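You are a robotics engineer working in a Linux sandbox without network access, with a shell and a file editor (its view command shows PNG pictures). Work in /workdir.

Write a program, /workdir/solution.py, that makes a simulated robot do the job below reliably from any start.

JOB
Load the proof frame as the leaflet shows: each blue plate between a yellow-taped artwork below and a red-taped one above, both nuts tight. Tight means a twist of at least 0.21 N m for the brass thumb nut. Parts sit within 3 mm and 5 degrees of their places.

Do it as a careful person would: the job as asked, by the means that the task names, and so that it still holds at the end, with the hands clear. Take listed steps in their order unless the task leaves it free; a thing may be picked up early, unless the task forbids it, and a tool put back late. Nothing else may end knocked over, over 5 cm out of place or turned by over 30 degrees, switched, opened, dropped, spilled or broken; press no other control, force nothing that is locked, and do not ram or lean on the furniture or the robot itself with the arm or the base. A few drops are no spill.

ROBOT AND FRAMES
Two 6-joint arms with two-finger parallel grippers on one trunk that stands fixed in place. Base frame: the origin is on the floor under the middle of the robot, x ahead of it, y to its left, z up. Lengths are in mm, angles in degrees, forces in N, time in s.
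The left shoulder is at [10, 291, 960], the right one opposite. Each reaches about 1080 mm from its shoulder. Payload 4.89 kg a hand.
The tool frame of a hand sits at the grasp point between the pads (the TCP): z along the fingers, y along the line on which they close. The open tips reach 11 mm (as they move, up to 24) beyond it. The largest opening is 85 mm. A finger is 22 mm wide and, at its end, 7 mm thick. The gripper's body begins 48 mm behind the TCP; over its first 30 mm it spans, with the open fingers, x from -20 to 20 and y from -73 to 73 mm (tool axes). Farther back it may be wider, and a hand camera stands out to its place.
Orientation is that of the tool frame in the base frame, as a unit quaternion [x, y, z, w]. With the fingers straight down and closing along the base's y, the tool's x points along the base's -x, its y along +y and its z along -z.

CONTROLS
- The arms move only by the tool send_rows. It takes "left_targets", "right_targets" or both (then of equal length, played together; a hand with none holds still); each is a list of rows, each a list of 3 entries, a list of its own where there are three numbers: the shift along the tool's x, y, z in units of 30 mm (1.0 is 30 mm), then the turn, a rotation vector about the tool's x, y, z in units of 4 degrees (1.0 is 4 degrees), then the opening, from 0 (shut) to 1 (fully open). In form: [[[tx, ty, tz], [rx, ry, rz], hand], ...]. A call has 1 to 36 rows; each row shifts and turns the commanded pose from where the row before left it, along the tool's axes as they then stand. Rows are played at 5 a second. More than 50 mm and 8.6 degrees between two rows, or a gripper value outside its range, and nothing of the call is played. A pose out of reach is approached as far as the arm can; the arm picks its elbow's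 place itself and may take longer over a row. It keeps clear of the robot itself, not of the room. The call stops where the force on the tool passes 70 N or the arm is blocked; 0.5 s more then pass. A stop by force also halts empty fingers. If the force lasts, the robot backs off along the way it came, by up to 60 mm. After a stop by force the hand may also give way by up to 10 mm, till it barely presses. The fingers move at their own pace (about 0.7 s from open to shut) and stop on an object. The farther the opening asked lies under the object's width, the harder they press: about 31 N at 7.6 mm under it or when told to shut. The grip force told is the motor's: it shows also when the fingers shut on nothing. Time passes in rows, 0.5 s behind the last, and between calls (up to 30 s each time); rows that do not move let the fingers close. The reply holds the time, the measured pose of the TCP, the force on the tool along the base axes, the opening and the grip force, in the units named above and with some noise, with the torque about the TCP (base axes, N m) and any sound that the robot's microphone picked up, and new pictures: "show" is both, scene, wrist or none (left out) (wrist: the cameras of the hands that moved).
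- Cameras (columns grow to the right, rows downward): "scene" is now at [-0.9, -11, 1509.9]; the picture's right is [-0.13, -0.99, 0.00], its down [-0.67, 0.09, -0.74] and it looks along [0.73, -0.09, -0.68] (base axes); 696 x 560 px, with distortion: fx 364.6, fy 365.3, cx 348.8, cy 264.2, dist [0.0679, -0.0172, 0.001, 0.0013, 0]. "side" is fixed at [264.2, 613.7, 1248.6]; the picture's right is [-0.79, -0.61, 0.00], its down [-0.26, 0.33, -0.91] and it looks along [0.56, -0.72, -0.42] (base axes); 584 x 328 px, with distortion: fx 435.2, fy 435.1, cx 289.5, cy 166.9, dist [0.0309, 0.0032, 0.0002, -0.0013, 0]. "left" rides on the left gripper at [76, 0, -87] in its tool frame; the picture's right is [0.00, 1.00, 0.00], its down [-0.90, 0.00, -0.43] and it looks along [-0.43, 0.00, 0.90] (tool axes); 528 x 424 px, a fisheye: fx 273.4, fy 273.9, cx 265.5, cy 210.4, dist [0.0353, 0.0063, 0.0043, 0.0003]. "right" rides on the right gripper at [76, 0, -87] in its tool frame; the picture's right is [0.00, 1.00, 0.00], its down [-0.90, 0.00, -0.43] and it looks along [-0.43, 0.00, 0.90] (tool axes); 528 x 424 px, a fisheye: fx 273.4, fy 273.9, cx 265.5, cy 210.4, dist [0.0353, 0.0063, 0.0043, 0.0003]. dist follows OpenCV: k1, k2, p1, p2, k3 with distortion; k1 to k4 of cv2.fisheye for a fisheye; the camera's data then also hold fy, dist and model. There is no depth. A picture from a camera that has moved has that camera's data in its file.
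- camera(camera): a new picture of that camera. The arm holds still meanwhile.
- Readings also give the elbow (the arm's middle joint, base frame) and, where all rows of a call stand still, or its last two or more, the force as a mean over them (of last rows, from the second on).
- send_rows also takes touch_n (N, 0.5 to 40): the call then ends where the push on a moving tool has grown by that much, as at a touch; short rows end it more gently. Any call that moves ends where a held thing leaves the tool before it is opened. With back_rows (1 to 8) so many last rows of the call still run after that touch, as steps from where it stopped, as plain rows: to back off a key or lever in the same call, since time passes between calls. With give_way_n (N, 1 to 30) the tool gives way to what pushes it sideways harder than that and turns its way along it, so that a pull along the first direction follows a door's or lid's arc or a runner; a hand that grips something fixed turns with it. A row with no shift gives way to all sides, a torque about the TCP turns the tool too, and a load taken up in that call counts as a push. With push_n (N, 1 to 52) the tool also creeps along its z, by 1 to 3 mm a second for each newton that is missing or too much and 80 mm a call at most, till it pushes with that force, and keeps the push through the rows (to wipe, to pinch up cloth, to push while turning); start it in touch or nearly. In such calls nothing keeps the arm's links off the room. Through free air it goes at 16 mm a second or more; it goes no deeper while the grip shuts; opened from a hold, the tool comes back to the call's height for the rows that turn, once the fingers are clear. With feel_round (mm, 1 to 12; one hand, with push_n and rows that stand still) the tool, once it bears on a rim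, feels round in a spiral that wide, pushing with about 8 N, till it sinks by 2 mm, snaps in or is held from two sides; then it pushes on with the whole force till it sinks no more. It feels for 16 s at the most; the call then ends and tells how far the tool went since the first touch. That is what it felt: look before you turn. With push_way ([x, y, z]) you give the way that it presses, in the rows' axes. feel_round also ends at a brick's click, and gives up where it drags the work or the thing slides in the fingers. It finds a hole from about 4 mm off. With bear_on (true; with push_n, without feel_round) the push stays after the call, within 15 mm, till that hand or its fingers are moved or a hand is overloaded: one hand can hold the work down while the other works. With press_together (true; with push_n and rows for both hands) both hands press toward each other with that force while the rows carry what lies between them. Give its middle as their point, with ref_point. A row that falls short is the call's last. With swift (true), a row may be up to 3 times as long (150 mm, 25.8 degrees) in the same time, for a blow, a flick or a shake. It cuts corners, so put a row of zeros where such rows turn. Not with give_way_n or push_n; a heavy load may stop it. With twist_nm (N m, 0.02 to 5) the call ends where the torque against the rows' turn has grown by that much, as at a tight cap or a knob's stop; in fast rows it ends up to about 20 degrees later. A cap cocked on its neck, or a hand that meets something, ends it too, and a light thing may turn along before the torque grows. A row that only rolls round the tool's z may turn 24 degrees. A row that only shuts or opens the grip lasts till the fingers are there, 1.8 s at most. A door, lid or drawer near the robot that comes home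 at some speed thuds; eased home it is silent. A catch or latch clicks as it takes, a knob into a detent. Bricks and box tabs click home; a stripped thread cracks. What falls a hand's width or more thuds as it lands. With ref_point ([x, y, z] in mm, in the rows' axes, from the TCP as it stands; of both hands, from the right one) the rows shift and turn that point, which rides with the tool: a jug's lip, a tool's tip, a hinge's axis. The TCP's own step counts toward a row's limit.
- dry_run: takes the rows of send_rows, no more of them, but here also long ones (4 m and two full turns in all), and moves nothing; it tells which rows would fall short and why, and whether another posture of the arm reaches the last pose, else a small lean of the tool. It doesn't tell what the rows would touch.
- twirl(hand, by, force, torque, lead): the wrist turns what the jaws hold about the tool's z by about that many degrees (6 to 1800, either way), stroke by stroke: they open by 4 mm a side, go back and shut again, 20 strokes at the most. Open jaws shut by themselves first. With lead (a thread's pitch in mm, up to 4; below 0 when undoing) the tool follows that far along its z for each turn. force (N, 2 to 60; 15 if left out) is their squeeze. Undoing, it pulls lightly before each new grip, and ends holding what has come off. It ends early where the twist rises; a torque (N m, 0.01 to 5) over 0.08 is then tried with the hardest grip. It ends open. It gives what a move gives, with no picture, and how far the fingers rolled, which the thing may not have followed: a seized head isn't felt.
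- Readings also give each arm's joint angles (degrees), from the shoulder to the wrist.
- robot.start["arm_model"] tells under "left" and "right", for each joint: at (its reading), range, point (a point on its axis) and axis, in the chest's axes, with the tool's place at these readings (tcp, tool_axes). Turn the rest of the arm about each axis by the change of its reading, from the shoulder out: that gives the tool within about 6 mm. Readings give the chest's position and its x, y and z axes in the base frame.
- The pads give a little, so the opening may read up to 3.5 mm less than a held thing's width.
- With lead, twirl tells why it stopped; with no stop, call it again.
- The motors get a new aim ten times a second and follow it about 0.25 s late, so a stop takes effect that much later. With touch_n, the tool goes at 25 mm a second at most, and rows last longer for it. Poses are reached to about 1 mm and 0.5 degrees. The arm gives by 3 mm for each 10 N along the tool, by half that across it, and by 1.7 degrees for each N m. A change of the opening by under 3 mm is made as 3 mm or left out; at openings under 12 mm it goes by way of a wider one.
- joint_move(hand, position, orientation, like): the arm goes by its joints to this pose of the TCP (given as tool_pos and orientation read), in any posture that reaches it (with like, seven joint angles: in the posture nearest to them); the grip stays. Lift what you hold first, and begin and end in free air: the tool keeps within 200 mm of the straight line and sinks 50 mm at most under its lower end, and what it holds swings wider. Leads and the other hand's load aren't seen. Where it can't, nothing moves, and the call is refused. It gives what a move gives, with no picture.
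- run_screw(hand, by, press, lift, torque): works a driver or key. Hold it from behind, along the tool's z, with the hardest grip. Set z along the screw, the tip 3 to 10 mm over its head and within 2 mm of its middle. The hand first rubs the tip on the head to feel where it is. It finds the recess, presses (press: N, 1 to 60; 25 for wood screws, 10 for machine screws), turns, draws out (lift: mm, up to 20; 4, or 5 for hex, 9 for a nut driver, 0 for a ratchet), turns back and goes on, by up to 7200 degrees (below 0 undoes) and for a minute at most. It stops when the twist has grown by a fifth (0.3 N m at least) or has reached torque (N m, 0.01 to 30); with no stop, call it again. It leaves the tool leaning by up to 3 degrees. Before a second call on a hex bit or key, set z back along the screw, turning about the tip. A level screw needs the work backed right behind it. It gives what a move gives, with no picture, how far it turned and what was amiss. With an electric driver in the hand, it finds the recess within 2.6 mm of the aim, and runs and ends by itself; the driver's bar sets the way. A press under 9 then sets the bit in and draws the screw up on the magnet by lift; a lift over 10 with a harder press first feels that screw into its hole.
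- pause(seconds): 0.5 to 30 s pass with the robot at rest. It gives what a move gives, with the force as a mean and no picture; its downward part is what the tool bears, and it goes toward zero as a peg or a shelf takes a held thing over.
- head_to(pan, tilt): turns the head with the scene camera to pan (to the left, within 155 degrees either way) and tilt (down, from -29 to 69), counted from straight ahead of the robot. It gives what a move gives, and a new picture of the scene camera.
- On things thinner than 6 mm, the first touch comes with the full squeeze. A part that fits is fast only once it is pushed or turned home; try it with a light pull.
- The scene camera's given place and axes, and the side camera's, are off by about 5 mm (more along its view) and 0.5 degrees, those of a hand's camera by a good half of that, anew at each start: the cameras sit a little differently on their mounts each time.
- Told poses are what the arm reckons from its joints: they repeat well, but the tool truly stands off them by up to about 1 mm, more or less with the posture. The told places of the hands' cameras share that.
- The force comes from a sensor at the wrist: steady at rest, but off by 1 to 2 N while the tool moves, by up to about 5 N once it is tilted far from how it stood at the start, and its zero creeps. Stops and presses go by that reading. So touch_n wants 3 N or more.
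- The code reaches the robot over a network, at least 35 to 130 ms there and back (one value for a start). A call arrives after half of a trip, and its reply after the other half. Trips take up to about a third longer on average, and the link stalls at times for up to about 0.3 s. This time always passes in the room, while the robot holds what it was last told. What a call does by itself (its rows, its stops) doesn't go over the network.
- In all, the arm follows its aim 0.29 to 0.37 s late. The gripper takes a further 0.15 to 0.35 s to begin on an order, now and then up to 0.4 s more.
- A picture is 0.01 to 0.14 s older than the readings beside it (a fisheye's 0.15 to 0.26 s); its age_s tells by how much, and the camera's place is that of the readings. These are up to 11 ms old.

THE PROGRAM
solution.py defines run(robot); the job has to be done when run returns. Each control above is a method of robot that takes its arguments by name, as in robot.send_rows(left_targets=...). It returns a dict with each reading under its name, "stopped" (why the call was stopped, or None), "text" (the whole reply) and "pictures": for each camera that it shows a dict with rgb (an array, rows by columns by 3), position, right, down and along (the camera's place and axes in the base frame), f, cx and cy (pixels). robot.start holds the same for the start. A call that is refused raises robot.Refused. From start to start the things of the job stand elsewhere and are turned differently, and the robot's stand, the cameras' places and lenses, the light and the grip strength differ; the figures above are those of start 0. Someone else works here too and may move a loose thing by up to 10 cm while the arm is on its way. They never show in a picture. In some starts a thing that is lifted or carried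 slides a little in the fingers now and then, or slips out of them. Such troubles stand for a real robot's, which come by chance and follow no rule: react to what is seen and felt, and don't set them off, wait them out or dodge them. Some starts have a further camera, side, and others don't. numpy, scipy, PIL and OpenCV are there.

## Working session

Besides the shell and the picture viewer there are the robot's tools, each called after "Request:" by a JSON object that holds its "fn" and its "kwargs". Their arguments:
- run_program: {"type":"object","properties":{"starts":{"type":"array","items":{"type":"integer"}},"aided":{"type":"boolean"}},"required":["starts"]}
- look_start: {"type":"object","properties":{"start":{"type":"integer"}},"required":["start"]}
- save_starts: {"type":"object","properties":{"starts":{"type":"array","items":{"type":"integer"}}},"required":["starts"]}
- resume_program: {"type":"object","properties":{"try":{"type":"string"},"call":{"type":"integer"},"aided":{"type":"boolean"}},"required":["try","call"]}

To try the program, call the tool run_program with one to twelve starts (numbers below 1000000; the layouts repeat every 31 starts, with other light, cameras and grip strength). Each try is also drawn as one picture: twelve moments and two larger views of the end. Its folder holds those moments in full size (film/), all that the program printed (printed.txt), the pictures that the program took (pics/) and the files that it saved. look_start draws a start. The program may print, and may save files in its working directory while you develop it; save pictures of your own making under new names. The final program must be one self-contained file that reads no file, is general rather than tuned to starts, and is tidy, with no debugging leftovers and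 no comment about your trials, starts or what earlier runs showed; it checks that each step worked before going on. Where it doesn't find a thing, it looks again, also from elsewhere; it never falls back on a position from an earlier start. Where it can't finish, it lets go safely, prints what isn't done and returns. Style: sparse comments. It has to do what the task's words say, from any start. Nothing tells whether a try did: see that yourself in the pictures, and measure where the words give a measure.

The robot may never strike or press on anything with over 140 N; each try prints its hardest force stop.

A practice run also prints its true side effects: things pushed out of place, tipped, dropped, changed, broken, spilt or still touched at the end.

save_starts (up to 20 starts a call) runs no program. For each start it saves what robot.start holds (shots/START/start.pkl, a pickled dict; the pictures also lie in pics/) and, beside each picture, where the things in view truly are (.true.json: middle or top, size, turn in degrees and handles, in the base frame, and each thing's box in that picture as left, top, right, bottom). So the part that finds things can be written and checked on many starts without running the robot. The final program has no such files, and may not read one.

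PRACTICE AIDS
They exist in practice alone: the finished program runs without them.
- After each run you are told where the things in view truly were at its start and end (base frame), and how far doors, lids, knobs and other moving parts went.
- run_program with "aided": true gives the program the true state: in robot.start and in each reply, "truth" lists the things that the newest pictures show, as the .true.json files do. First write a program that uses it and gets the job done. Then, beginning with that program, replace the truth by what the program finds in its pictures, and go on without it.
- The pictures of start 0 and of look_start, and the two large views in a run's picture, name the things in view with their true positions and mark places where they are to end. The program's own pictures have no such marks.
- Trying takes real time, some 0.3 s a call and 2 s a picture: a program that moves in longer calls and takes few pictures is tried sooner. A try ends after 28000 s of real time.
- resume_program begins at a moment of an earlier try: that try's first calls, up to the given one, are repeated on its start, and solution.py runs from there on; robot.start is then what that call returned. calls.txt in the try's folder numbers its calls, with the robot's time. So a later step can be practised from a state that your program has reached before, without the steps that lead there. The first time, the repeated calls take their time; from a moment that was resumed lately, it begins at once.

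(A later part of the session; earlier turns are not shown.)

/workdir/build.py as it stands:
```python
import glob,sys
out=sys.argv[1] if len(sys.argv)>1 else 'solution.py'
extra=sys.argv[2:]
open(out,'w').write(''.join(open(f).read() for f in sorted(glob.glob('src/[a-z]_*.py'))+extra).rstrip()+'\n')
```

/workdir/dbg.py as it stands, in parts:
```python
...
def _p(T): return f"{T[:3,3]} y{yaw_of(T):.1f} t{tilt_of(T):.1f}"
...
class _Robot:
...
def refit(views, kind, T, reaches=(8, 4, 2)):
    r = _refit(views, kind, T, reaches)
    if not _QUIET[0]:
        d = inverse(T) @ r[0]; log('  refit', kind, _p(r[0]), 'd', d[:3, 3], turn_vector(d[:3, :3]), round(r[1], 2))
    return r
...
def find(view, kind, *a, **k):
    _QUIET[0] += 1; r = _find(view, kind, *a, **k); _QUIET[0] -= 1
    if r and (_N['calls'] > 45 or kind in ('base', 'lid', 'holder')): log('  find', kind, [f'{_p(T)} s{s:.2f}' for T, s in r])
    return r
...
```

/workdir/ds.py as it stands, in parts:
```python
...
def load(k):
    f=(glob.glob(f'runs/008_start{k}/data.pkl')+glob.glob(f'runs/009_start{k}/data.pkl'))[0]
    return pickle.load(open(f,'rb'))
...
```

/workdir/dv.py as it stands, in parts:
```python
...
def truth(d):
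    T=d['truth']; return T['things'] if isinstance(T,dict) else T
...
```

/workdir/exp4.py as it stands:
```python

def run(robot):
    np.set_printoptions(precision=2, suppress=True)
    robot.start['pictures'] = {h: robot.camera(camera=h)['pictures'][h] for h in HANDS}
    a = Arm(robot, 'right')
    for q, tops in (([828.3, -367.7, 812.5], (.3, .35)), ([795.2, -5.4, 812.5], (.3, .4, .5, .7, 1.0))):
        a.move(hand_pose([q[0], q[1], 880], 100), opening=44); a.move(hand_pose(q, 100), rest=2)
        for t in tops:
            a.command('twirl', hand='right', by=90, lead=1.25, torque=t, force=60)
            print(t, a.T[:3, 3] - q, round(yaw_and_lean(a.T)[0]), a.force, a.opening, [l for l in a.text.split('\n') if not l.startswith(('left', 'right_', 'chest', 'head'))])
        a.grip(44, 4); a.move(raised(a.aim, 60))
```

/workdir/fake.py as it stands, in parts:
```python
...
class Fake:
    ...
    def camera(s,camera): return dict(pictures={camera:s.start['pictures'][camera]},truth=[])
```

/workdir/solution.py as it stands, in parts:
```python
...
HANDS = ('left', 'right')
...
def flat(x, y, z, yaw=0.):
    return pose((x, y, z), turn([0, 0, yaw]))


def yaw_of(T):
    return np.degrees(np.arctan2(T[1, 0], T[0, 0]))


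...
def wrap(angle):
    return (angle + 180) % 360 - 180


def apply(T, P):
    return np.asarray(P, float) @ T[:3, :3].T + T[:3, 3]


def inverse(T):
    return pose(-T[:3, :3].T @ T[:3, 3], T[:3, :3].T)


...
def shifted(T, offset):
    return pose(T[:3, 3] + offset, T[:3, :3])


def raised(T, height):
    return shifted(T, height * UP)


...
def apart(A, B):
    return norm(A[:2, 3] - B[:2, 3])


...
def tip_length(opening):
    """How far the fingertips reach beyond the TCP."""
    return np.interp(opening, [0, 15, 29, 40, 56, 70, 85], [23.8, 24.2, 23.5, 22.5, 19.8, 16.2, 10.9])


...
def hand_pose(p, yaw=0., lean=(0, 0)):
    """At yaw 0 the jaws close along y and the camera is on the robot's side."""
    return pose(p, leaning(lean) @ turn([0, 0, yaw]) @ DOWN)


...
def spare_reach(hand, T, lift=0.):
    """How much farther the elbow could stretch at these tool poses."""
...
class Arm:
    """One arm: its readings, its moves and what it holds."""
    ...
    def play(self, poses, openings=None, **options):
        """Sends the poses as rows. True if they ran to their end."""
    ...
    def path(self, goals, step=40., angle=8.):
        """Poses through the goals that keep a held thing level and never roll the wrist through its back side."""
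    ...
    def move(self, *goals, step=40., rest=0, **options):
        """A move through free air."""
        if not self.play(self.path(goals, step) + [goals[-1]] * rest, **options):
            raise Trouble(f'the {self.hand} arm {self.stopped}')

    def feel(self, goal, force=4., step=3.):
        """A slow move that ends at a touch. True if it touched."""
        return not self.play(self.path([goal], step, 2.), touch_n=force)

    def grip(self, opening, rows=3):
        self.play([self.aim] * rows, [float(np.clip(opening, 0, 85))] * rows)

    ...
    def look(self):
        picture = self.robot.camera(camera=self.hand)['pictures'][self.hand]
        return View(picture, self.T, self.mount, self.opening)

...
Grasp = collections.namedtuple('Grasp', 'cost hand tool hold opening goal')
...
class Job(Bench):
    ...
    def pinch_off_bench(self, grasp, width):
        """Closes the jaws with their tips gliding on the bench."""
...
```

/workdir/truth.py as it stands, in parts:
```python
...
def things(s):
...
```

Request:
{"fn": "run_program", "kwargs": {"starts": [2,3,4,6]}}

```text
start 2: the program ran to its end; ended at 949 s after 342 calls; force stops 0; side effects: none; picture: runs/017_start2/film.png
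truly, at the start (base frame, mm): proof frame base middle [834.0, -142.0, 771.0], turned -91.0 degrees; yellow-taped lower artwork middle [689.0, 252.0, 755.0], turned -97.0 degrees; red-taped upper artwork middle [924.0, 215.0, 755.0], turned -88.0 degrees; small blue test plate middle [822.0, 218.0, 754.0], turned -96.0 degrees; register pin middle [700.0, 77.0, 757.0], turned -90.0 degrees; register pin middle [700.0, 32.0, 757.0], turned -90.0 degrees; yellow-taped lower artwork middle [891.0, -434.0, 755.0], turned -90.0 degrees; red-taped upper artwork middle [809.0, -457.0, 755.0], turned -90.0 degrees; small blue test plate middle [695.0, -455.0, 754.0], turned -92.0 degrees; register pin middle [700.0, -13.0, 757.0], turned -90.0 degrees; register pin middle [700.0, -58.0, 757.0], turned -90.0 degrees; orange light meter middle [735.0, -112.0, 750.0], turned 49.0 degrees; clear pressure lid middle [940.0, -100.0, 758.0], turned -90.0 degrees; brass thumb nut middle [668.0, -158.0, 747.0], turned 167.0 degrees; brass thumb nut middle [735.0, -201.0, 747.0], turned -79.0 degrees
truly, at the end (base frame, mm): proof frame base middle [834.0, -142.0, 771.0], turned -91.0 degrees; yellow-taped lower artwork middle [835.0, -47.0, 770.0], turned -91.0 degrees; red-taped upper artwork middle [836.0, -48.0, 774.0], turned -90.0 degrees; small blue test plate middle [835.0, -47.0, 772.0], turned -91.0 degrees; register pin middle [852.0, 14.0, 770.0], turned -166.0 degrees; register pin middle [851.0, -108.0, 770.0], turned -46.0 degrees; yellow-taped lower artwork middle [832.0, -237.0, 770.0], turned -91.0 degrees; red-taped upper artwork middle [832.0, -237.0, 774.0], turned -91.0 degrees; small blue test plate middle [832.0, -237.0, 772.0], turned -91.0 degrees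; register pin middle [850.0, -176.0, 770.0], turned -136.0 degrees; register pin middle [847.0, -298.0, 770.0], turned 179.0 degrees; orange light meter middle [834.0, -142.0, 763.0], turned 137.0 degrees; clear pressure lid middle [835.0, -141.0, 780.0], turned -91.0 degrees; brass thumb nut middle [837.0, 40.0, 792.0], turned 154.0 degrees; brass thumb nut middle [831.0, -324.0, 792.0], turned -93.0 degrees
The frame is loaded and both nuts are tight.

start 3: the program ran to its end; ended at 654 s after 314 calls; force stops 0; side effects: none; picture: runs/017_start3/film.png
truly, at the start (base frame, mm): proof frame base middle [833.0, -79.0, 771.0], turned -93.0 degrees; yellow-taped lower artwork middle [695.0, 176.0, 753.0], turned -86.0 degrees; red-taped upper artwork middle [1019.0, 221.0, 741.0], turned -125.0 degrees; small blue test plate middle [805.0, 247.0, 754.0], turned -89.0 degrees; register pin middle [700.0, 77.0, 757.0], turned -90.0 degrees; register pin middle [700.0, 32.0, 757.0], turned -90.0 degrees; yellow-taped lower artwork middle [933.0, -449.0, 755.0], turned -81.0 degrees; red-taped upper artwork middle [824.0, -378.0, 753.0], turned -87.0 degrees; small blue test plate middle [666.0, -448.0, 754.0], turned -91.0 degrees; register pin middle [700.0, -13.0, 757.0], turned -90.0 degrees; register pin middle [700.0, -58.0, 757.0], turned -90.0 degrees; orange light meter middle [660.0, -17.0, 750.0], turned 157.0 degrees; clear pressure lid middle [940.0, -100.0, 758.0], turned -90.0 degrees; brass thumb nut middle [655.0, -86.0, 747.0], turned -79.0 degrees; brass thumb nut middle [673.0, -284.0, 747.0], turned 84.0 degrees
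truly, at the end (base frame, mm): proof frame base middle [833.0, -79.0, 771.0], turned -93.0 degrees; yellow-taped lower artwork middle [838.0, 16.0, 770.0], turned -93.0 degrees; red-taped upper artwork middle [1025.0, 237.0, 741.0], turned -156.0 degrees; small blue test plate middle [839.0, 16.0, 772.0], turned -93.0 degrees; register pin middle [858.0, 76.0, 770.0], turned 177.0 degrees; register pin middle [851.0, -46.0, 770.0], turned -75.0 degrees; yellow-taped lower artwork middle [828.0, -174.0, 770.0], turned -93.0 degrees; red-taped upper artwork middle [824.0, -378.0, 753.0], turned -87.0 degrees; small blue test plate middle [828.0, -174.0, 772.0], turned -93.0 degrees; register pin middle [846.0, -114.0, 770.0], turned -138.0 degrees; register pin middle [839.0, -236.0, 770.0], turned 177.0 degrees; orange light meter middle [832.0, -79.0, 763.0], turned -116.0 degrees; clear pressure lid middle [940.0, -100.0, 758.0], turned -90.0 degrees; brass thumb nut middle [655.0, -86.0, 747.0], turned -79.0 degrees; brass thumb nut middle [673.0, -284.0, 747.0], turned 84.0 degrees
Trying again: the grip missed the red-taped artwork
Trying again: the grip missed the red-taped artwork
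Trying again: the grip missed the red-taped artwork
Trying again: the grip missed the red-taped artwork
Trying again: the grip missed the red-taped artwork
Trying again: the grip missed the red-taped artwork
Trying again: the grip missed the red-taped artwork
Trying again: the grip missed the red-taped artwork
Stopped: a red-taped artwork would not go into its seat
Not done: red-taped artworks, lid, thumb nuts, tightening the nuts

start 4: the program ran to its end; ended at 565 s after 269 calls; force stops 0; side effects: none; picture: runs/017_start4/film.png
truly, at the start (base frame, mm): proof frame base middle [814.0, -143.0, 771.0], turned -85.0 degrees; yellow-taped lower artwork middle [709.0, 174.0, 755.0], turned -90.0 degrees; red-taped upper artwork middle [1005.0, 149.0, 741.0], turned -105.0 degrees; small blue test plate middle [792.0, 202.0, 754.0], turned -93.0 degrees; register pin middle [700.0, 27.0, 757.0], turned -90.0 degrees; register pin middle [700.0, -18.0, 757.0], turned -90.0 degrees; yellow-taped lower artwork middle [905.0, -485.0, 755.0], turned -90.0 degrees; red-taped upper artwork middle [790.0, -505.0, 755.0], turned -88.0 degrees; small blue test plate middle [683.0, -499.0, 754.0], turned -89.0 degrees; register pin middle [700.0, -63.0, 757.0], turned -90.0 degrees; register pin middle [700.0, -108.0, 757.0], turned -90.0 degrees; orange light meter middle [665.0, -157.0, 750.0], turned -125.0 degrees; clear pressure lid middle [940.0, -150.0, 758.0], turned -90.0 degrees; brass thumb nut middle [664.0, -221.0, 747.0], turned -79.0 degrees; brass thumb nut middle [658.0, -302.0, 747.0], turned -96.0 degrees
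truly, at the end (base frame, mm): proof frame base middle [814.0, -143.0, 771.0], turned -85.0 degrees; yellow-taped lower artwork middle [806.0, -48.0, 770.0], turned -85.0 degrees; red-taped upper artwork middle [1092.0, 195.0, 741.0], turned -74.0 degrees; small blue test plate middle [806.0, -48.0, 772.0], turned -85.0 degrees; register pin middle [817.0, 14.0, 770.0], turned -160.0 degrees; register pin middle [828.0, -108.0, 770.0], turned -40.0 degrees; yellow-taped lower artwork middle [823.0, -237.0, 770.0], turned -85.0 degrees; red-taped upper artwork middle [790.0, -505.0, 755.0], turned -88.0 degrees; small blue test plate middle [823.0, -237.0, 772.0], turned -85.0 degrees; register pin middle [833.0, -176.0, 770.0], turned -130.0 degrees; register pin middle [844.0, -297.0, 770.0], turned -10.0 degrees; orange light meter middle [815.0, -143.0, 763.0], turned 149.0 degrees; clear pressure lid middle [940.0, -150.0, 758.0], turned -90.0 degrees; brass thumb nut middle [664.0, -221.0, 747.0], turned -79.0 degrees; brass thumb nut middle [658.0, -302.0, 747.0], turned -96.0 degrees; red mesh tin middle [755.0, 690.0, 749.0], turned -90.0 degrees
Trying again: the blue plate is not where it was
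Trying again: the blue plate is not where it was
Trying again: the grip missed the red-taped artwork
Trying again: the grip missed the red-taped artwork
Trying again: the grip missed the red-taped artwork
Trying again: the grip missed the red-taped artwork
Trying again: there is no way to take the red-taped artwork
Trying again: there is no way to take the red-taped artwork
Trying again: there is no way to take the red-taped artwork
Trying again: there is no way to take the red-taped artwork
Stopped: a red-taped artwork would not go into its seat
Not done: red-taped artworks, lid, thumb nuts, tightening the nuts

start 6: the program ran to its end; ended at 1082 s after 369 calls; force stops 0; side effects: none; picture: runs/017_start6/film.png
truly, at the start (base frame, mm): proof frame base middle [868.0, -230.0, 771.0], turned -91.0 degrees; yellow-taped lower artwork middle [744.0, 150.0, 755.0], turned -95.0 degrees; red-taped upper artwork middle [955.0, 135.0, 755.0], turned -90.0 degrees; small blue test plate middle [845.0, 75.0, 752.0], turned -95.0 degrees; register pin middle [750.0, -23.0, 757.0], turned -90.0 degrees; register pin middle [750.0, -68.0, 757.0], turned -90.0 degrees; yellow-taped lower artwork middle [955.0, -535.0, 755.0], turned -90.0 degrees; red-taped upper artwork middle [880.0, -555.0, 755.0], turned -92.0 degrees; small blue test plate middle [740.0, -551.0, 754.0], turned -92.0 degrees; register pin middle [750.0, -113.0, 757.0], turned -90.0 degrees; register pin middle [750.0, -158.0, 757.0], turned -90.0 degrees; orange light meter middle [769.0, -235.0, 750.0], turned -79.0 degrees; clear pressure lid middle [990.0, -200.0, 758.0], turned -90.0 degrees; brass thumb nut middle [772.0, -300.0, 747.0], turned 63.0 degrees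; brass thumb nut middle [725.0, -380.0, 747.0], turned 154.0 degrees
truly, at the end (base frame, mm): proof frame base middle [868.0, -230.0, 771.0], turned -91.0 degrees; yellow-taped lower artwork middle [869.0, -134.0, 770.0], turned -91.0 degrees; red-taped upper artwork middle [869.0, -134.0, 774.0], turned -91.0 degrees; small blue test plate middle [869.0, -134.0, 772.0], turned -91.0 degrees; register pin middle [885.0, -74.0, 770.0], turned -166.0 degrees; register pin middle [884.0, -196.0, 770.0], turned -46.0 degrees; yellow-taped lower artwork middle [867.0, -324.0, 770.0], turned -91.0 degrees; red-taped upper artwork middle [867.0, -325.0, 774.0], turned -91.0 degrees; small blue test plate middle [867.0, -324.0, 772.0], turned -90.0 degrees; register pin middle [883.0, -264.0, 770.0], turned -136.0 degrees; register pin middle [882.0, -386.0, 770.0], turned -16.0 degrees; orange light meter middle [867.0, -230.0, 763.0], turned 11.0 degrees; clear pressure lid middle [868.0, -230.0, 780.0], turned -91.0 degrees; brass thumb nut middle [870.0, -48.0, 792.0], turned 46.0 degrees; brass thumb nut middle [865.0, -412.0, 792.0], turned 136.0 degrees
Trying again: the grip missed the blue plate
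Trying again: the right arm stopped in row 1 (right hand): the held thing left the tool; the commanded pose is now the measured one
The frame is loaded and both nuts are tight.
```

```bash
cd /workdir && grep -n "plan red" runs/017_start3/log.txt | head -2; awk '/plan red/{f=1} f' runs/017_start3/log.txt | cut -c1-230 | head -40
```

```text
105:[200 p48 393s] plan red [1019.3  221.7  739.9] y-124.8 t0.3 -> left c111 [1037.1  246.5  762.4] y20 l[-23.5  -8.6] o82 hold[-30.6  -0.   22.6] goal [838.1  15.3 772.8] y-92.9 t0.0
107:[203 p49 400s] plan red [1019.8  220.5  739.7] y-124.8 t0.2 -> left c112 [1037.5  245.3  762.4] y20 l[-23.5  -8.6] o82 hold[-30.6   0.1  22.7] goal [838.1  15.3 772.8] y-92.9 t0.0
[200 p48 393s] plan red [1019.3  221.7  739.9] y-124.8 t0.3 -> left c111 [1037.1  246.5  762.4] y20 l[-23.5  -8.6] o82 hold[-30.6  -0.   22.6] goal [838.1  15.3 772.8] y-92.9 t0.0
[203 p49 400s]   refit red [1019.8  220.5  739.7] y-124.8 t0.2 d [ 0.7  1.  -0.2] [0.3 0.1 0. ] 1.0
[203 p49 400s] plan red [1019.8  220.5  739.7] y-124.8 t0.2 -> left c112 [1037.5  245.3  762.4] y20 l[-23.5  -8.6] o82 hold[-30.6   0.1  22.7] goal [838.1  15.3 772.8] y-92.9 t0.0
[208 p49 412s]     send_rows {'touch_n': 3} [1039.5, 245.7, 755.8] F [0.1, 0.0, 1.0] op 81.9 stopped in row 15 (left hand): the force on the tool changed by as much as was asked; the commanded pose now l 
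[209 p49 417s]     send_rows {} [1037.3, 245.2, 765.2] F [0.3, 0.4, 0.0] op 59.2 stopped in row 23 (left hand): the held thing left the tool; the commanded pose is now the measured one 
[210 p49 420s] TROUBLE the grip missed the red-taped artwork
[210 p49 420s] RECOVER
[214 p50 426s]   find red ['[1020.   205.   739.3] y-137.3 t0.4 s1.00']
[214 p50 426s] plan red [1020.   205.   739.3] y-137.3 t0.4 -> left c113 [1052.6  235.4  762.4] y18 l[-28.6  -9.1] o80 hold[-44.4  -0.1  23.3] goal [838.1  15.3 772.8] y-92.9 t0.0
[217 p51 431s]   refit red [1020.6  204.1  739.9] y-137.5 t0.3 d [0.1 1.1 0.6] [ 0.6  0.1 -0.2] 1.0
[217 p51 431s] plan red [1020.6  204.1  739.9] y-137.5 t0.3 -> left c111 [1043.4  224.5  762.4] y7 l[-24.8  -3.3] o82 hold[-30.6   0.1  22.5] goal [838.1  15.3 772.8] y-92.9 t0.0
[222 p51 443s]     send_rows {'touch_n': 3} [1045.2, 224.6, 756.3] F [-0.7, -0.2, 0.7] op 80.4 stopped in row 15 (left hand): the force on the tool changed by as much as was asked; the commanded pose now l 
[223 p51 450s]     send_rows {} [1042.2, 224.1, 764.5] F [-0.6, -1.2, 1.4] op 59.7 stopped in row 24 (left hand): the held thing left the tool; the commanded pose is now the measured one 
[224 p51 452s] TROUBLE the grip missed the red-taped artwork
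[224 p51 452s] RECOVER
[228 p52 458s]   find red ['[1015.9  214.7  739.5] y-136.3 t0.4 s1.00']
[228 p52 458s] plan red [1015.9  214.7  739.5] y-136.3 t0.4 -> left c94 [1038.5  235.7  762.4] y19 l[-23.7  -8. ] o80 hold[-30.9  -0.1  23. ] goal [838.1  15.3 772.8] y-92.9 t0.0
[231 p53 463s]   refit red [1016.3  214.2  739.8] y-136.2 t0.2 d [0.  0.6 0.3] [0.5 0.1 0. ] 1.0
[231 p53 463s] plan red [1016.3  214.2  739.8] y-136.2 t0.2 -> left c91 [1038.5  235.2  762.4] y19 l[-23.7  -8. ] o80 hold[-30.6   0.   22.7] goal [838.1  15.3 772.8] y-92.9 t0.0
[236 p53 475s]     send_rows {'touch_n': 3} [1041.0, 235.7, 756.4] F [0.3, 0.3, 0.9] op 80.1 stopped in row 12 (left hand): the force on the tool changed by as much as was asked; the commanded pose now l 
[238 p53 484s] TROUBLE the grip missed the red-taped artwork
[238 p53 484s] RECOVER
[242 p54 490s]   find red ['[1019.7  211.6  738.9] y-134.4 t0.1 s1.00']
[242 p54 490s] plan red [1019.7  211.6  738.9] y-134.4 t0.1 -> left c123 [1042.   233.3  762.4] y11 l[-24.6  -4.6] o82 hold[-31.4  -0.   23.4] goal [838.1  15.3 772.8] y-92.9 t0.0
[245 p55 494s]   refit red [1019.2  211.3  739.6] y-134.5 t0.3 d [ 0.6 -0.1  0.7] [ 0.4 -0.2 -0.1] 1.0
[245 p55 494s] plan red [1019.2  211.3  739.6] y-134.5 t0.3 -> left c111 [1041.3  232.9  762.4] y10 l[-24.6  -4.5] o82 hold[-31.    0.1  22.8] goal [838.1  15.3 772.8] y-92.9 t0.0
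[250 p55 506s]     send_rows {'touch_n': 3} [1043.8, 232.8, 755.7] F [0.6, 0.0, 1.0] op 82.5 stopped in row 15 (left hand): the force on the tool changed by as much as was asked; the commanded pose now l 
[252 p55 516s]     send_rows {} [1040.8, 232.0, 769.2] F [0.0, -0.3, -0.2] op 0.0 stopped in row 1 (left hand): the held thing left the tool; the commanded pose is now the measured one 
[252 p55 516s] TROUBLE the grip missed the red-taped artwork
[252 p55 516s] RECOVER
[256 p56 521s]   find red ['[1016.2  218.9  739.7] y-135.8 t0.5 s1.00']
[256 p56 521s] plan red [1016.2  218.9  739.7] y-135.8 t0.5 -> left c75 [1023.   224.4  762.1] y19 l[-18.9  -6.6] o80 hold[-8.8 -0.1 22.5] goal [838.1  15.3 772.8] y-92.9 t0.0
[259 p57 526s]   refit red [1016.4  218.6  740. ] y-135.8 t0.1 d [0.  0.3 0.3] [0.5 0.3 0. ] 1.0
[259 p57 526s] plan red [1016.4  218.6  740. ] y-135.8 t0.1 -> left c91 [1038.1  239.6  762.4] y19 l[-23.6  -8.2] o80 hold[-30.2   0.   22.4] goal [838.1  15.3 772.8] y-92.9 t0.0
[264 p57 537s]     send_rows {'touch_n': 3} [1041.0, 239.9, 756.4] F [0.1, -0.5, 0.8] op 80.1 stopped in row 12 (left hand): the force on the tool changed by as much as was asked; the commanded pose now l 
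[265 p57 544s]     send_rows {} [1037.7, 238.7, 765.9] F [0.8, -0.5, -0.6] op 54.7 stopped in row 26 (left hand): the held thing left the tool; the commanded pose is now the measured one 
[266 p57 546s] TROUBLE the grip missed the red-taped artwork
[266 p57 546s] RECOVER
[270 p58 552s]   find red ['[1022.7  208.2  739.4] y-138.7 t0.2 s1.00']
[270 p58 552s] plan red [1022.7  208.2  739.4] y-138.7 t0.2 -> left c112 [1046.2  228.1  762.4] y6 l[-24.8  -2.7] o82 hold[-30.9  -0.1  23. ] goal [838.1  15.3 772.8] y-92.9 t0.0
```

```bash
cd /workdir && awk '/plan red/{f=1} f' runs/017_start4/log.txt | cut -c1-230 | head -24; echo ......; grep -n -B6 -A6 "TROUBLE the blue" runs/017_start4/log.txt | cut -c1-230 | head -40
```

```text
[203 p52 388s] plan red [1005.3  149.3  739.2] y-104.8 t0.1 -> left c102 [1003.   144.   761.3] y110 l[-10.4  28.2] o82 hold[ 5.5 -0.  22.1] goal [806.2 -48.  771.7] y-85.0 t0.0
[206 p53 398s]   refit red [1004.6  148.4  739.4] y-104.9 t0.2 d [ 1.  -0.4  0.2] [ 0.3 -0.  -0.1] 1.0
[206 p53 398s] plan red [1004.6  148.4  739.4] y-104.9 t0.2 -> left c99 [1004.2  149.7  761.3] y110 l[-10.3  28.2] o82 hold[-1.4  0.1 21.9] goal [806.2 -48.  771.7] y-85.0 t0.0
[211 p53 408s]     send_rows {'touch_n': 3} [1005.3, 146.7, 755.9] F [-0.6, 0.6, -0.9] op 81.6 stopped in row 13 (left hand): the force on the tool changed by as much as was asked; the commanded pose now l 
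[213 p53 419s] TROUBLE the grip missed the red-taped artwork
[213 p53 419s] RECOVER
[217 p54 428s]   find red ['[1023.9  156.4  738.6] y-96.4 t0.1 s1.00']
[217 p54 428s] plan red [1023.9  156.4  738.6] y-96.4 t0.1 -> left c104 [1022.7  158.6  761.2] y119 l[-16.8  30.7] o82 hold[-2.6  0.  22.6] goal [806.2 -48.  771.7] y-85.0 t0.0
[220 p55 436s]   refit red [1024.2  155.8  739.4] y-96.6 t0.1 d [0.5 0.4 0.8] [-0.2 -0.  -0.2] 0.99
[220 p55 436s] plan red [1024.2  155.8  739.4] y-96.6 t0.1 -> left c104 [1023.   158.1  761.2] y118 l[-16.7  30.8] o82 hold[-2.7 -0.  21.8] goal [806.2 -48.  771.7] y-85.0 t0.0
[225 p55 447s]     send_rows {'touch_n': 3} [1024.7, 155.6, 756.2] F [0.0, 0.9, -0.3] op 81.9 stopped in row 11 (left hand): the force on the tool changed by as much as was asked; the commanded pose now l 
[227 p55 457s] TROUBLE the grip missed the red-taped artwork
[227 p55 457s] RECOVER
[231 p56 466s]   find red ['[1042.3  164.7  738.5] y-85.9 t0.2 s1.00']
[231 p56 466s] plan red [1042.3  164.7  738.5] y-85.9 t0.2 -> left c104 [1040.6  166.8  761.2] y129 l[-22.1  27.2] o82 hold[-2.6 -0.1 22.7] goal [806.2 -48.  771.7] y-85.0 t0.0
[234 p57 475s]   refit red [1042.7  164.5  739.6] y-85.8 t0.3 d [0.3 0.3 1.1] [0.4 0.2 0.2] 0.98
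[234 p57 475s] plan red [1042.7  164.5  739.6] y-85.8 t0.3 -> left c104 [1040.7  166.9  761.2] y129 l[-22.1  27.1] o82 hold[-3.1  0.1 21.6] goal [806.2 -48.  771.7] y-85.0 t0.0
[239 p57 485s]     send_rows {'touch_n': 3} [1042.8, 165.2, 756.2] F [-0.4, 1.4, -1.1] op 81.9 stopped in row 11 (left hand): the force on the tool changed by as much as was asked; the commanded pose now l 
[241 p57 498s] TROUBLE the grip missed the red-taped artwork
[241 p57 498s] RECOVER
[245 p58 507s]   find red ['[1066.   181.7  739.1] y-75.2 t0.2 s1.00']
[245 p58 507s]   refit red [1008.7  162.8  801.6] y-88.7 t19.1 d [ -1.  -33.7  62.2] [-18.8   4.4  -2.3] 0.0
[245 p58 507s] plan red [1066.   181.7  739.1] y-75.2 t0.2 -> left c102 [1052.7  227.4  761.2] y130 l[-22.4  26.9] o80 hold[-47.9   0.1  22.1] goal [806.2 -48.  771.7] y-85.0 t0.0
[248 p59 515s]   refit red [1065.5  181.4  739.1] y-75.3 t0.3 d [ 0.2 -0.5  0. ] [ 0.1 -0.  -0.1] 1.0
......
87-[172 p43 330s]     send_rows {'touch_n': 4.5} [822.1, -233.3, 792.9] F [-2.2, -0.3, 0.3] op 56.0 stopped in row 15 (right hand): the force on the tool changed by as much as was asked; the commanded pose now  
88-[172 p43 330s]   insert True err [-0.2 -0.1  5.3] [-0.1  0.3  0.2]
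89-[175 p44 333s]   refit blue [ 822.4 -236.9  773.2] y-84.7 t0.8 d [0.1 0.  1.2] [-0.1  0.8  0.2] 0.69
90-[175 p44 333s]   lies_right blue True [0.1 0.  1.2]
91-[175 p44 333s] plan blue [ 645.5 -399.2  799.4] y-0.3 t14.6 -> right c16 [ 645.5 -399.4  806.2] y-0 l[-0. -0.] o70 hold[-0.2  1.6  6.6] goal [715.6 185.3 753.9] y90.1 t0.0
92-[177 p45 340s]   refit blue [ 645.5 -399.2  799.4] y-0.3 t14.6 d [0. 0. 0.] [0. 0. 0.] 0.0
93:[177 p45 340s] TROUBLE the blue plate is not where it was
94-[177 p45 340s] RECOVER
95-[179 p46 342s]   find nut ['[ 663.6 -221.1  739.9] y0.0 t0.0 s0.82', '[ 658.5 -301.6  739.9] y0.0 t0.0 s0.76']
96-[179 p46 342s]   find blue ['[ 804.5 -242.8  787.9] y-84.8 t3.1 s0.89']
97-[179 p46 342s]   find red ['[ 790.4 -504.7  754.4] y-88.6 t0.3 s1.00']
98-[179 p46 342s] plan blue [ 804.5 -242.8  787.9] y-84.8 t3.1 -> right c22 [ 804.5 -242.8  800.3] y-85 l[-0. -0.] o70 hold[ 0.2 -0.6 12.3] goal [805.8 -47.6 771.9] y-85.0 t0.0
99-[181 p47 347s]   refit blue [ 802.6 -237.9  803.7] y-84.5 t11.6 d [-4.8 -2.2 15.7] [ 1.5 12.5  0.7] 0.12
100-[181 p47 347s]   find blue ['[ 821.5 -229.3  785.3] y-85.0 t16.2 s0.56', '[ 823.2 -249.   771.7] y-84.9 t8.1 s0.55']
101-[181 p47 347s]   refit blue [ 821.4 -229.3  785.4] y-85.0 t16.3 d [ 0.  -0.1  0.2] [-0.1  0.   0. ] 0.57
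102:[181 p47 347s] TROUBLE the blue plate is not where it was
103-[181 p47 347s] RECOVER
104-[183 p48 351s]   find nut ['[ 663.8 -221.3  739.9] y0.0 t0.0 s1.00', '[ 658.7 -301.8  739.9] y0.0 t0.0 s1.00']
105-[183 p48 351s]   find red ['[ 791.  -505.9  752.5] y-88.4 t0.5 s0.93']
106-[183 p48 351s] plan blue [792.8 202.6 754.8] y-92.5 t1.2 -> left c31 [792.5 195.6 768. ] y-92 l[-0. -0.] o70 hold[ 6.9 -0.3 13.2] goal [805.8 -47.6 771.9] y-85.0 t0.0
107-[187 p49 362s]   refit blue [792.5 202.5 752.5] y-92.7 t0.3 d [ 0.1 -0.3 -1.1] [ 1.3 -0.6 -0.2] 1.0
108-[187 p49 362s] plan blue [792.5 202.5 752.5] y-92.7 t0.3 -> left c25 [792.1 195.5 766.2] y-93 l[-0. -0.] o70 hold[ 7.1  0.  13.7] goal [805.8 -47.6 770.7] y-85.0 t0.0
```

```bash
cd /workdir && grep -n -B7 -A14 "TROUBLE" runs/017_start6/log.txt | cut -c1-230 | head -70
```

```text
75-[156 p40 314s]   refit yellow [ 869.6 -134.   768.6] y-90.6 t0.3 d [-0.6  0.7 -0.1] [0.1 0.3 0.1] 1.0
76-[156 p40 314s]   lies_right yellow True [-0.6  0.7 -0.1]
77-[156 p40 314s] plan blue [ 708.4 -565.5  821.4] y175.0 t28.3 -> right c141 [ 706.5 -563.7  825.8] y-39 l[-24.6  25.2] o82 hold[ 3.1 -2.   3.6] goal [ 960.1 -535.2  753.6] y90.0 t0.0
78-[158 p41 322s]   refit blue [ 706.4 -563.   816.5] y174.6 t39.4 d [ 1.9  0.3 -5.6] [-11.1  -0.6  -1. ] 0.1
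79-[158 p41 322s]   find blue ['[ 727.8 -551.7  771.6] y-91.9 t7.7 s0.68']
80-[158 p41 322s]   refit blue [ 727.9 -551.7  771.4] y-91.9 t7.6 d [-0.   0.2 -0.2] [0.1 0.  0. ] 0.68
81-[158 p41 322s] plan blue [ 727.9 -551.7  771.4] y-91.9 t7.6 -> right c58 [ 729.1 -546.6  786. ] y89 l[ 4.5 19.9] o70 hold[-5.3 -0.9 14.5] goal [ 866.7 -324.6  771.6] y-90.7 t0.0
82:[162 p41 335s] TROUBLE the grip missed the blue plate
83-[162 p41 335s] RECOVER
84-[166 p42 343s]   find nut ['[ 771.7 -299.7  739.6] y0.0 t0.0 s0.86', '[ 725.3 -379.5  739.6] y0.0 t0.0 s0.68']
85-[166 p42 343s]   find blue ['[ 740.4 -550.5  753.8] y-92.1 t0.3 s1.00']
86-[166 p42 343s]   find red ['[ 881.8 -555.2  752.9] y-92.4 t0.5 s1.00']
87-[166 p42 343s] plan blue [ 740.4 -550.5  753.8] y-92.1 t0.3 -> right c42 [ 740.6 -546.4  770.1] y88 l[ 0.7 20. ] o70 hold[-4.2  0.  16.3] goal [ 866.7 -324.6  771.6] y-90.7 t0.0
88-[169 p43 350s]   refit blue [ 740.6 -550.7  753.7] y-92.4 t0.7 d [ 0.2  0.2 -0.1] [-0.7  0.1 -0.3] 1.0
89-[169 p43 350s] plan blue [ 740.6 -550.7  753.7] y-92.4 t0.7 -> right c42 [ 740.8 -546.7  769.8] y88 l[ 0.8 20. ] o70 hold[-4.2 -0.2 16. ] goal [ 866.7 -324.6  771.6] y-90.7 t0.0
90-[175 p43 362s]     send_rows {'touch_n': 12} [740.7, -546.9, 784.5] F [-0.7, 0.4, -1.1] op 44.0 stopped in row 1 (right hand): the held thing left the tool; the commanded pose is now the measured one 
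91:[175 p43 362s] TROUBLE the right arm stopped in row 1 (right hand): the held thing left the tool; the commanded pose is now the measured one
92-[175 p43 362s] RECOVER
93-[179 p44 370s]   find nut ['[ 771.8 -299.9  739.6] y0.0 t0.0 s0.88', '[ 725.3 -379.5  739.6] y0.0 t0.0 s0.75']
94-[179 p44 370s]   find blue ['[ 740.5 -550.6  753.6] y-92.2 t0.2 s1.00']
95-[179 p44 370s]   find red ['[ 881.4 -555.1  753.1] y-92.0 t0.4 s1.00']
96-[179 p44 370s] plan blue [ 740.5 -550.6  753.6] y-92.2 t0.2 -> right c42 [ 740.7 -546.4  769.9] y88 l[ 0.8 20. ] o70 hold[-4.2 -0.  16.3] goal [ 866.7 -324.6  771.6] y-90.7 t0.0
97-[182 p45 378s]   refit blue [ 740.4 -550.7  753.8] y-92.3 t0.8 d [ 0.1 -0.1  0.2] [ 0.8  0.1 -0.1] 1.0
98-[182 p45 378s] plan blue [ 740.4 -550.7  753.8] y-92.3 t0.8 -> right c42 [ 740.6 -546.1  769.8] y88 l[ 0.8 20. ] o70 hold[-4.7  0.2 16. ] goal [ 866.7 -324.6  771.6] y-90.7 t0.0
99-[190 p46 391s]   refit blue [ 739.9 -550.7  831.1] y-92.3 t0.8 d [ 0.2 -0.2 -0.3] [ 0.2  0.  -0.1] 1.0
100-[190 p46 391s]   refit blue [ 739.9 -550.7  831.1] y-92.3 t0.8 d [ 0.2 -0.2 -0.3] [ 0.2  0.  -0.1] 1.0
101-[190 p46 391s]   took blue op 56.0 hold [-4.3  0.5 16. ]
102-[193 p47 396s]   refit blue [ 867.4 -324.9  807.6] y-90.6 t0.6 d [-0.1  0.1  0.3] [-0.8 -0.2  0. ] 1.0
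103-[193 p47 396s]   refit blue [ 867.4 -324.9  807.6] y-90.6 t0.6 d [-0.1  0.1  0.3] [-0.8 -0.2  0. ] 1.0
104-[193 p47 396s]   base True [ 867.7 -229.6  739.6] y-90.7 t0.0
105-[195 p47 402s]     send_rows {'touch_n': 4.5} [867.4, -319.6, 792.8] F [-0.3, 0.4, -1.1] op 56.0 stopped in row 16 (right hand): the force on the tool changed by as much as was asked; the commanded pose now  
```

```bash
cd /workdir && grep -n -i -B2 -A22 "bench\|table" exp3.py exp4.py | cut -c1-200 | head -90; ls runs; cat truth.py | head -30
```

```text
002_start1
003_start0
004_start0
005_start0
006_start0
007_start0
007_start1
007_start11
007_start13
007_start3
007_start6
007_start7
007_start9
008_start0
009_start1
009_start11
009_start3
009_start6
009_start7
009_start9
010_start0
011_start0
012_start0
013_start0
014_start0
015_start0
016_start0
016_start1
017_start2
017_start3
017_start4
017_start6
import json,pickle
def things(s):
    T={}
    for c in ['scene','left','right','side']:
        try: d=json.load(open(f'shots/{s}/pics/000_{c}.true.json'))
        except: continue
        for t in d['things']:
            T[(t['name'],tuple(t['centre']))]=t
    return [T[k] for k in sorted(T)]
```

```bash
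cd /workdir && sed -n 200,215p runs/017_start3/calls.txt | cut -c1-200; ls runs/017_start3/pics | sed -n 90,104p; cat rv.py
```

```text
200 393.4 s camera
201 397.7 s send_rows
202 399.7 s send_rows
203 399.8 s camera
204 401.3 s send_rows
205 402.2 s send_rows
206 405.4 s send_rows
207 407.9 s send_rows
208 411.5 s send_rows
209 417.2 s send_rows
210 419.7 s send_rows
211 422.3 s send_rows
212 423.4 s send_rows
213 425.8 s send_rows
214 425.9 s camera
215 429.1 s send_rows
197_right.png
206_right.json
206_right.png
209_right.json
209_right.png
215_right.json
215_right.png
219_left.json
219_left.png
228_left.json
228_left.png
231_left.json
231_left.png
237_left.json
237_left.png
"""load views of a run: V=views('runs/016_start0'); V[p] -> View"""
import glob,json,pickle,numpy as np
from PIL import Image
from lib import *
class Views:
    def __init__(s,run):
        s.files=[f for f in sorted(glob.glob(run+'/pics/*.png')) if '/000_' not in f]; s.meta={}
        with open(run+'/views.pkl','rb') as f:
            while True:
                try: m=pickle.load(f); s.meta[m[0]]=m
                except EOFError: break
    def rgb(s,p): return np.array(Image.open(s.files[p-1]).convert('RGB'))
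    def __getitem__(s,p):
        d=json.load(open(s.files[p-1][:-3]+'json')); d['rgb']=s.rgb(p)
        if p not in s.meta: return View(d)
        m=s.meta[p]; return View(d,m[2],m[3],m[4])
if __name__=='__main__':
    import sys,ds
    V=Views(sys.argv[1]); ps=[int(a) for a in sys.argv[2:]]
    ds.mont([V.rgb(p) for p in ps],'tmp/m.png',min(3,len(ps)),ps,s=1 if len(ps)<=4 else .8)
```

```bash
cd /workdir && python - <<'EOF'
import truth
for s in range(16):
    for t in truth.things(s):
        if any(w in t['name'] for w in ('artwork','plate')) and t['centre'][2]<753.5:
            print(s, t['name'], t['centre'], t.get('turn'), t.get('size'))
EOF
cat exp4.py | head -60; python rv.py runs/017_start3 48 49 50 51
```

```text
3 red-taped upper artwork [824.0, -378.0, 753.0] None [140.0, 56.0, 3.0]
3 red-taped upper artwork [1019.0, 221.0, 741.0] None [140.0, 56.0, 3.0]
3 yellow-taped lower artwork [695.0, 176.0, 753.0] None [140.0, 56.0, 3.0]
4 red-taped upper artwork [1005.0, 149.0, 741.0] None [140.0, 56.0, 3.0]
6 small blue test plate [845.0, 75.0, 752.0] None [140.0, 56.0, 1.0]
7 red-taped upper artwork [959.0, 202.0, 751.0] None [140.0, 56.0, 3.0]
8 red-taped upper artwork [1017.0, 163.0, 741.0] None [140.0, 56.0, 3.0]
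11 red-taped upper artwork [991.0, 59.0, 741.0] None [140.0, 56.0, 3.0]
11 yellow-taped lower artwork [976.0, -563.0, 741.0] None [140.0, 56.0, 3.0]
15 red-taped upper artwork [1001.0, 101.0, 741.0] None [140.0, 56.0, 3.0]
15 yellow-taped lower artwork [1023.0, -567.0, 741.0] None [140.0, 56.0, 3.0]

def run(robot):
    np.set_printoptions(precision=2, suppress=True)
    robot.start['pictures'] = {h: robot.camera(camera=h)['pictures'][h] for h in HANDS}
    a = Arm(robot, 'right')
    for q, tops in (([828.3, -367.7, 812.5], (.3, .35)), ([795.2, -5.4, 812.5], (.3, .4, .5, .7, 1.0))):
        a.move(hand_pose([q[0], q[1], 880], 100), opening=44); a.move(hand_pose(q, 100), rest=2)
        for t in tops:
            a.command('twirl', hand='right', by=90, lead=1.25, torque=t, force=60)
            print(t, a.T[:3, 3] - q, round(yaw_and_lean(a.T)[0]), a.force, a.opening, [l for l in a.text.split('\n') if not l.startswith(('left', 'right_', 'chest', 'head'))])
        a.grip(44, 4); a.move(raised(a.aim, 60))
```

View /workdir/tmp/m.png

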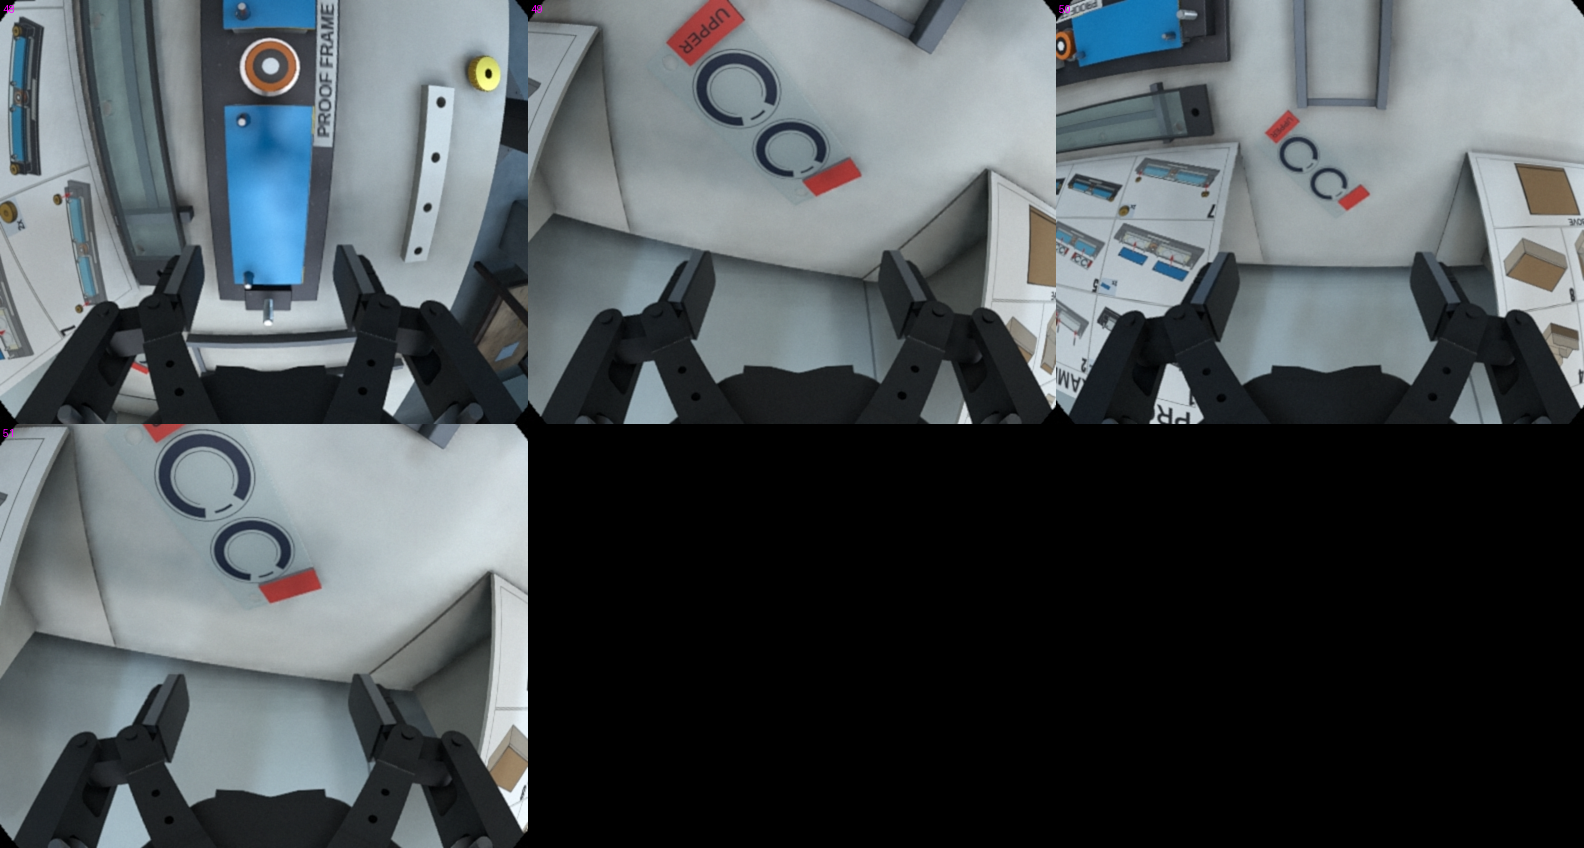

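```bash
cd /workdir && grep -h "calibrated\|survey" runs/017_start3/log.txt | cut -c1-700; cat > exp5.py <<'EOF'

def run(robot):
    import pickle
    robot = _Robot(robot)
    robot.start['pictures'] = {h: robot.camera(camera=h)['pictures'][h] for h in HANDS}
    meta = {}
    with open('/workdir/runs/017_start3/views.pkl', 'rb') as f:
        while True:
            try: m = pickle.load(f); meta[m[0]] = m
            except EOFError: break
    a = Arm(robot, 'left'); a.mount = meta[49][3]; a.level = 739.7
    T = flat(1019.8, 220.5, 739.7, -124.8)
    def see(T):
        a.asked = 85
        a.move(hand_pose(T[:3, 3] + (-30, 0, 130), 0, (-20, 0)), rest=2)
        f = find(a.look(), 'red', 739.7, T[:2, 3], 90)
        print('seen', _p(f[0][0]), f[0][1]); return f[0][0]
    def drag(T, goal, yaw, lean, force, opening=30):
        d = np.array([np.cos(np.radians(yaw)), np.sin(np.radians(yaw))])
        H = hand_pose((0, 0, 0), yaw, -lean * d)
        low = min(([x, 0, tip_length(opening)] for x in (-11, 11)), key=lambda p: apply(H, p)[2])
        H = shifted(H, apply(T, (0, 0, 3)) - apply(H, low))
        a.asked = opening
        a.move(raised(H, 40), rest=4); a.move(raised(H, 12), rest=1)
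        print('touch', a.feel(raised(H, -5), 3, 1), a.T[2, 3] - H[2, 3])
        hold = inverse(T) @ a.T
        n = int(max(apart(T, goal) / 5, abs(wrap(yaw_of(goal) - yaw_of(T))) / 2)) + 1
        way = [flat(*(T[:3, 3] + s * (goal - T)[:3, 3]), yaw_of(T) + s * wrap(yaw_of(goal) - yaw_of(T))) @ hold for s in np.arange(1, n + 1) / n]
        print('spare', [round(float(spare_reach('left', w))) for w in way[::5]])
        ok = a.play([a.aim] * 4 + way + way[-1:] * 2, push_n=force, push_way=list(-a.aim[2, :3]))
        print('dragged', ok, a.stopped, _p(a.T @ inverse(hold)), 'goal', _p(goal))
        a.move(raised(a.aim, 30))
    drag(T, flat(1012, 215, 739.7, -150), 12, 25, 5)
    T = see(T)
    drag(T, flat(1012, 255, 739.7, -175), 12, 25, 9, 50)
    T = see(T)
    for lean in (25,):
        yaw = wrap(yaw_of(T) + 180)
        d = np.array([np.cos(np.radians(yaw)), np.sin(np.radians(yaw))])
        H = hand_pose((0, 0, 0), yaw, -lean * d)
        low = min(([x, 0, tip_length(56)] for x in (-11, 11)), key=lambda p: apply(H, p)[2])
        H = shifted(H, apply(T, (0, 0, 0)) - apply(H, low))
        a.asked = 64
        a.move(raised(H, 40), rest=4); a.move(raised(H, 8), rest=1)
        g = Grasp(0, 'left', H, None, 64, None)
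        class J: arm = a
        Job.pinch_off_bench(J, g, 56); print('pinched', a.opening, a.T[2, 3] - H[2, 3], a.stopped)
        a.grip(0, 5); print('gripped', a.opening, a.T[2, 3] - H[2, 3], a.stopped)
        hold = inverse(T) @ a.T
        a.play(a.path([raised(a.aim, 60)], 10)); print('lifted', a.opening, a.stopped)
        E = a.T @ inverse(hold)
        F, s = refit([a.look()], 'red', E, (16, 8, 4, 2)); print('in hand', _p(E), '->', _p(F), s)
EOF
python build.py solution.py dbg.py exp5.py
```

```text
[13 p6 26s] calibrated right [ 76.    1.  -86.1] base [832.6 -79.2 738.6] y-93.3 t0.0
[30 p14 65s] calibrated left [ 79.7  -1.4 -92. ] base [833.3 -79.2 739.8] y-92.9 t0.0
[34 p16 73s] survey holder [700.    9.6 739.8] y90.2 t0.0; stand [940.3 -99.8 739.8] y-89.9 t0.0; leaflet [988.3 -99.8 739.8] y-89.9 t54.0; rack [ 822.3 -435.3  739.8] y0.0 t0.0; rack [804.5 234.9 739.8] y0.4 t0.0; lid [940.3 -99.8 753.8] y90.1 t0.0; nut [ 673.  -284.   739.8] y0.0 t0.0; yellow [ 933.6 -448.9  753.2] y-80.8 t0.4; blue [ 669.3 -444.1  764.6] y-91.4 t3.4; red [ 823.5 -378.3  751.5] y-86.9 t10.1; nut [657.5 -86.8 739.8] y0.0 t0.0; meter [661.8 -18.3 739.8] y0.0 t0.0; yellow [695.8 174.4 750.7] y-85.2 t9.5; blue [804.6 246.7 753.9] y-88.8 t1.4; red [1019.3  221.7  739.9] y-124.8 t0.3
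```

Request:
{"fn": "resume_program", "kwargs": {"try": "runs/017_start3", "call": 203}}

```text
start 3: the program ran to its end; ended at 447 s after 23 calls; force stops 0; side effects: proof upper0 is still touched; picture: runs/018_start3/film.png
truly, at the start (base frame, mm): proof frame base middle [833.0, -79.0, 771.0], turned -93.0 degrees; yellow-taped lower artwork middle [695.0, 176.0, 753.0], turned -86.0 degrees; red-taped upper artwork middle [1019.0, 221.0, 741.0], turned -125.0 degrees; small blue test plate middle [805.0, 247.0, 754.0], turned -89.0 degrees; register pin middle [700.0, 77.0, 757.0], turned -90.0 degrees; register pin middle [700.0, 32.0, 757.0], turned -90.0 degrees; yellow-taped lower artwork middle [933.0, -449.0, 755.0], turned -81.0 degrees; red-taped upper artwork middle [824.0, -378.0, 753.0], turned -87.0 degrees; small blue test plate middle [666.0, -448.0, 754.0], turned -91.0 degrees; register pin middle [700.0, -13.0, 757.0], turned -90.0 degrees; register pin middle [700.0, -58.0, 757.0], turned -90.0 degrees; orange light meter middle [660.0, -17.0, 750.0], turned 157.0 degrees; clear pressure lid middle [940.0, -100.0, 758.0], turned -90.0 degrees; brass thumb nut middle [655.0, -86.0, 747.0], turned -79.0 degrees; brass thumb nut middle [673.0, -284.0, 747.0], turned 84.0 degrees
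truly, at the end (base frame, mm): proof frame base middle [833.0, -79.0, 771.0], turned -93.0 degrees; yellow-taped lower artwork middle [838.0, 16.0, 770.0], turned -93.0 degrees; red-taped upper artwork middle [1007.0, 226.0, 801.0], turned -128.0 degrees; small blue test plate middle [839.0, 16.0, 772.0], turned -93.0 degrees; register pin middle [858.0, 76.0, 770.0], turned 177.0 degrees; register pin middle [851.0, -46.0, 770.0], turned -75.0 degrees; yellow-taped lower artwork middle [828.0, -174.0, 770.0], turned -93.0 degrees; red-taped upper artwork middle [824.0, -378.0, 753.0], turned -87.0 degrees; small blue test plate middle [828.0, -174.0, 772.0], turned -93.0 degrees; register pin middle [846.0, -114.0, 770.0], turned -138.0 degrees; register pin middle [839.0, -236.0, 770.0], turned 177.0 degrees; orange light meter middle [832.0, -79.0, 763.0], turned -116.0 degrees; clear pressure lid middle [940.0, -100.0, 758.0], turned -90.0 degrees; brass thumb nut middle [655.0, -86.0, 747.0], turned -79.0 degrees; brass thumb nut middle [673.0, -284.0, 747.0], turned 84.0 degrees; proof frame leaflet middle [1083.0, -88.0, 873.0], turned -89.0 degrees
touch True 0.4353577424942614
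spare [26, 34, 39]
dragged True None [1013.1  216.4  739.4] y-150.1 t0.7 goal [1012.   215.   739.7] y-150.0 t0.0
seen [1011.   218.2  739.6] y-129.2 t0.2 1.0
touch True 0.6368600837294025
spare [34, 40, 44, 45, 42]
dragged True None [1013.2  253.3  739.1] y-175.0 t0.4 goal [1012.   255.   739.7] y-175.0 t0.0
seen [1009.7  224.6  739.3] y-129.1 t0.1 0.9821428571428571
pinched 55.9 1.2954206527522274 None
gripped 55.9 1.2954206527522274 None
lifted 55.9 None
in hand [1007.6  225.3  798.9] y-129.1 t0.1 -> [1006.6  225.9  799.3] y-127.7 t0.3 0.9583333333333334
```

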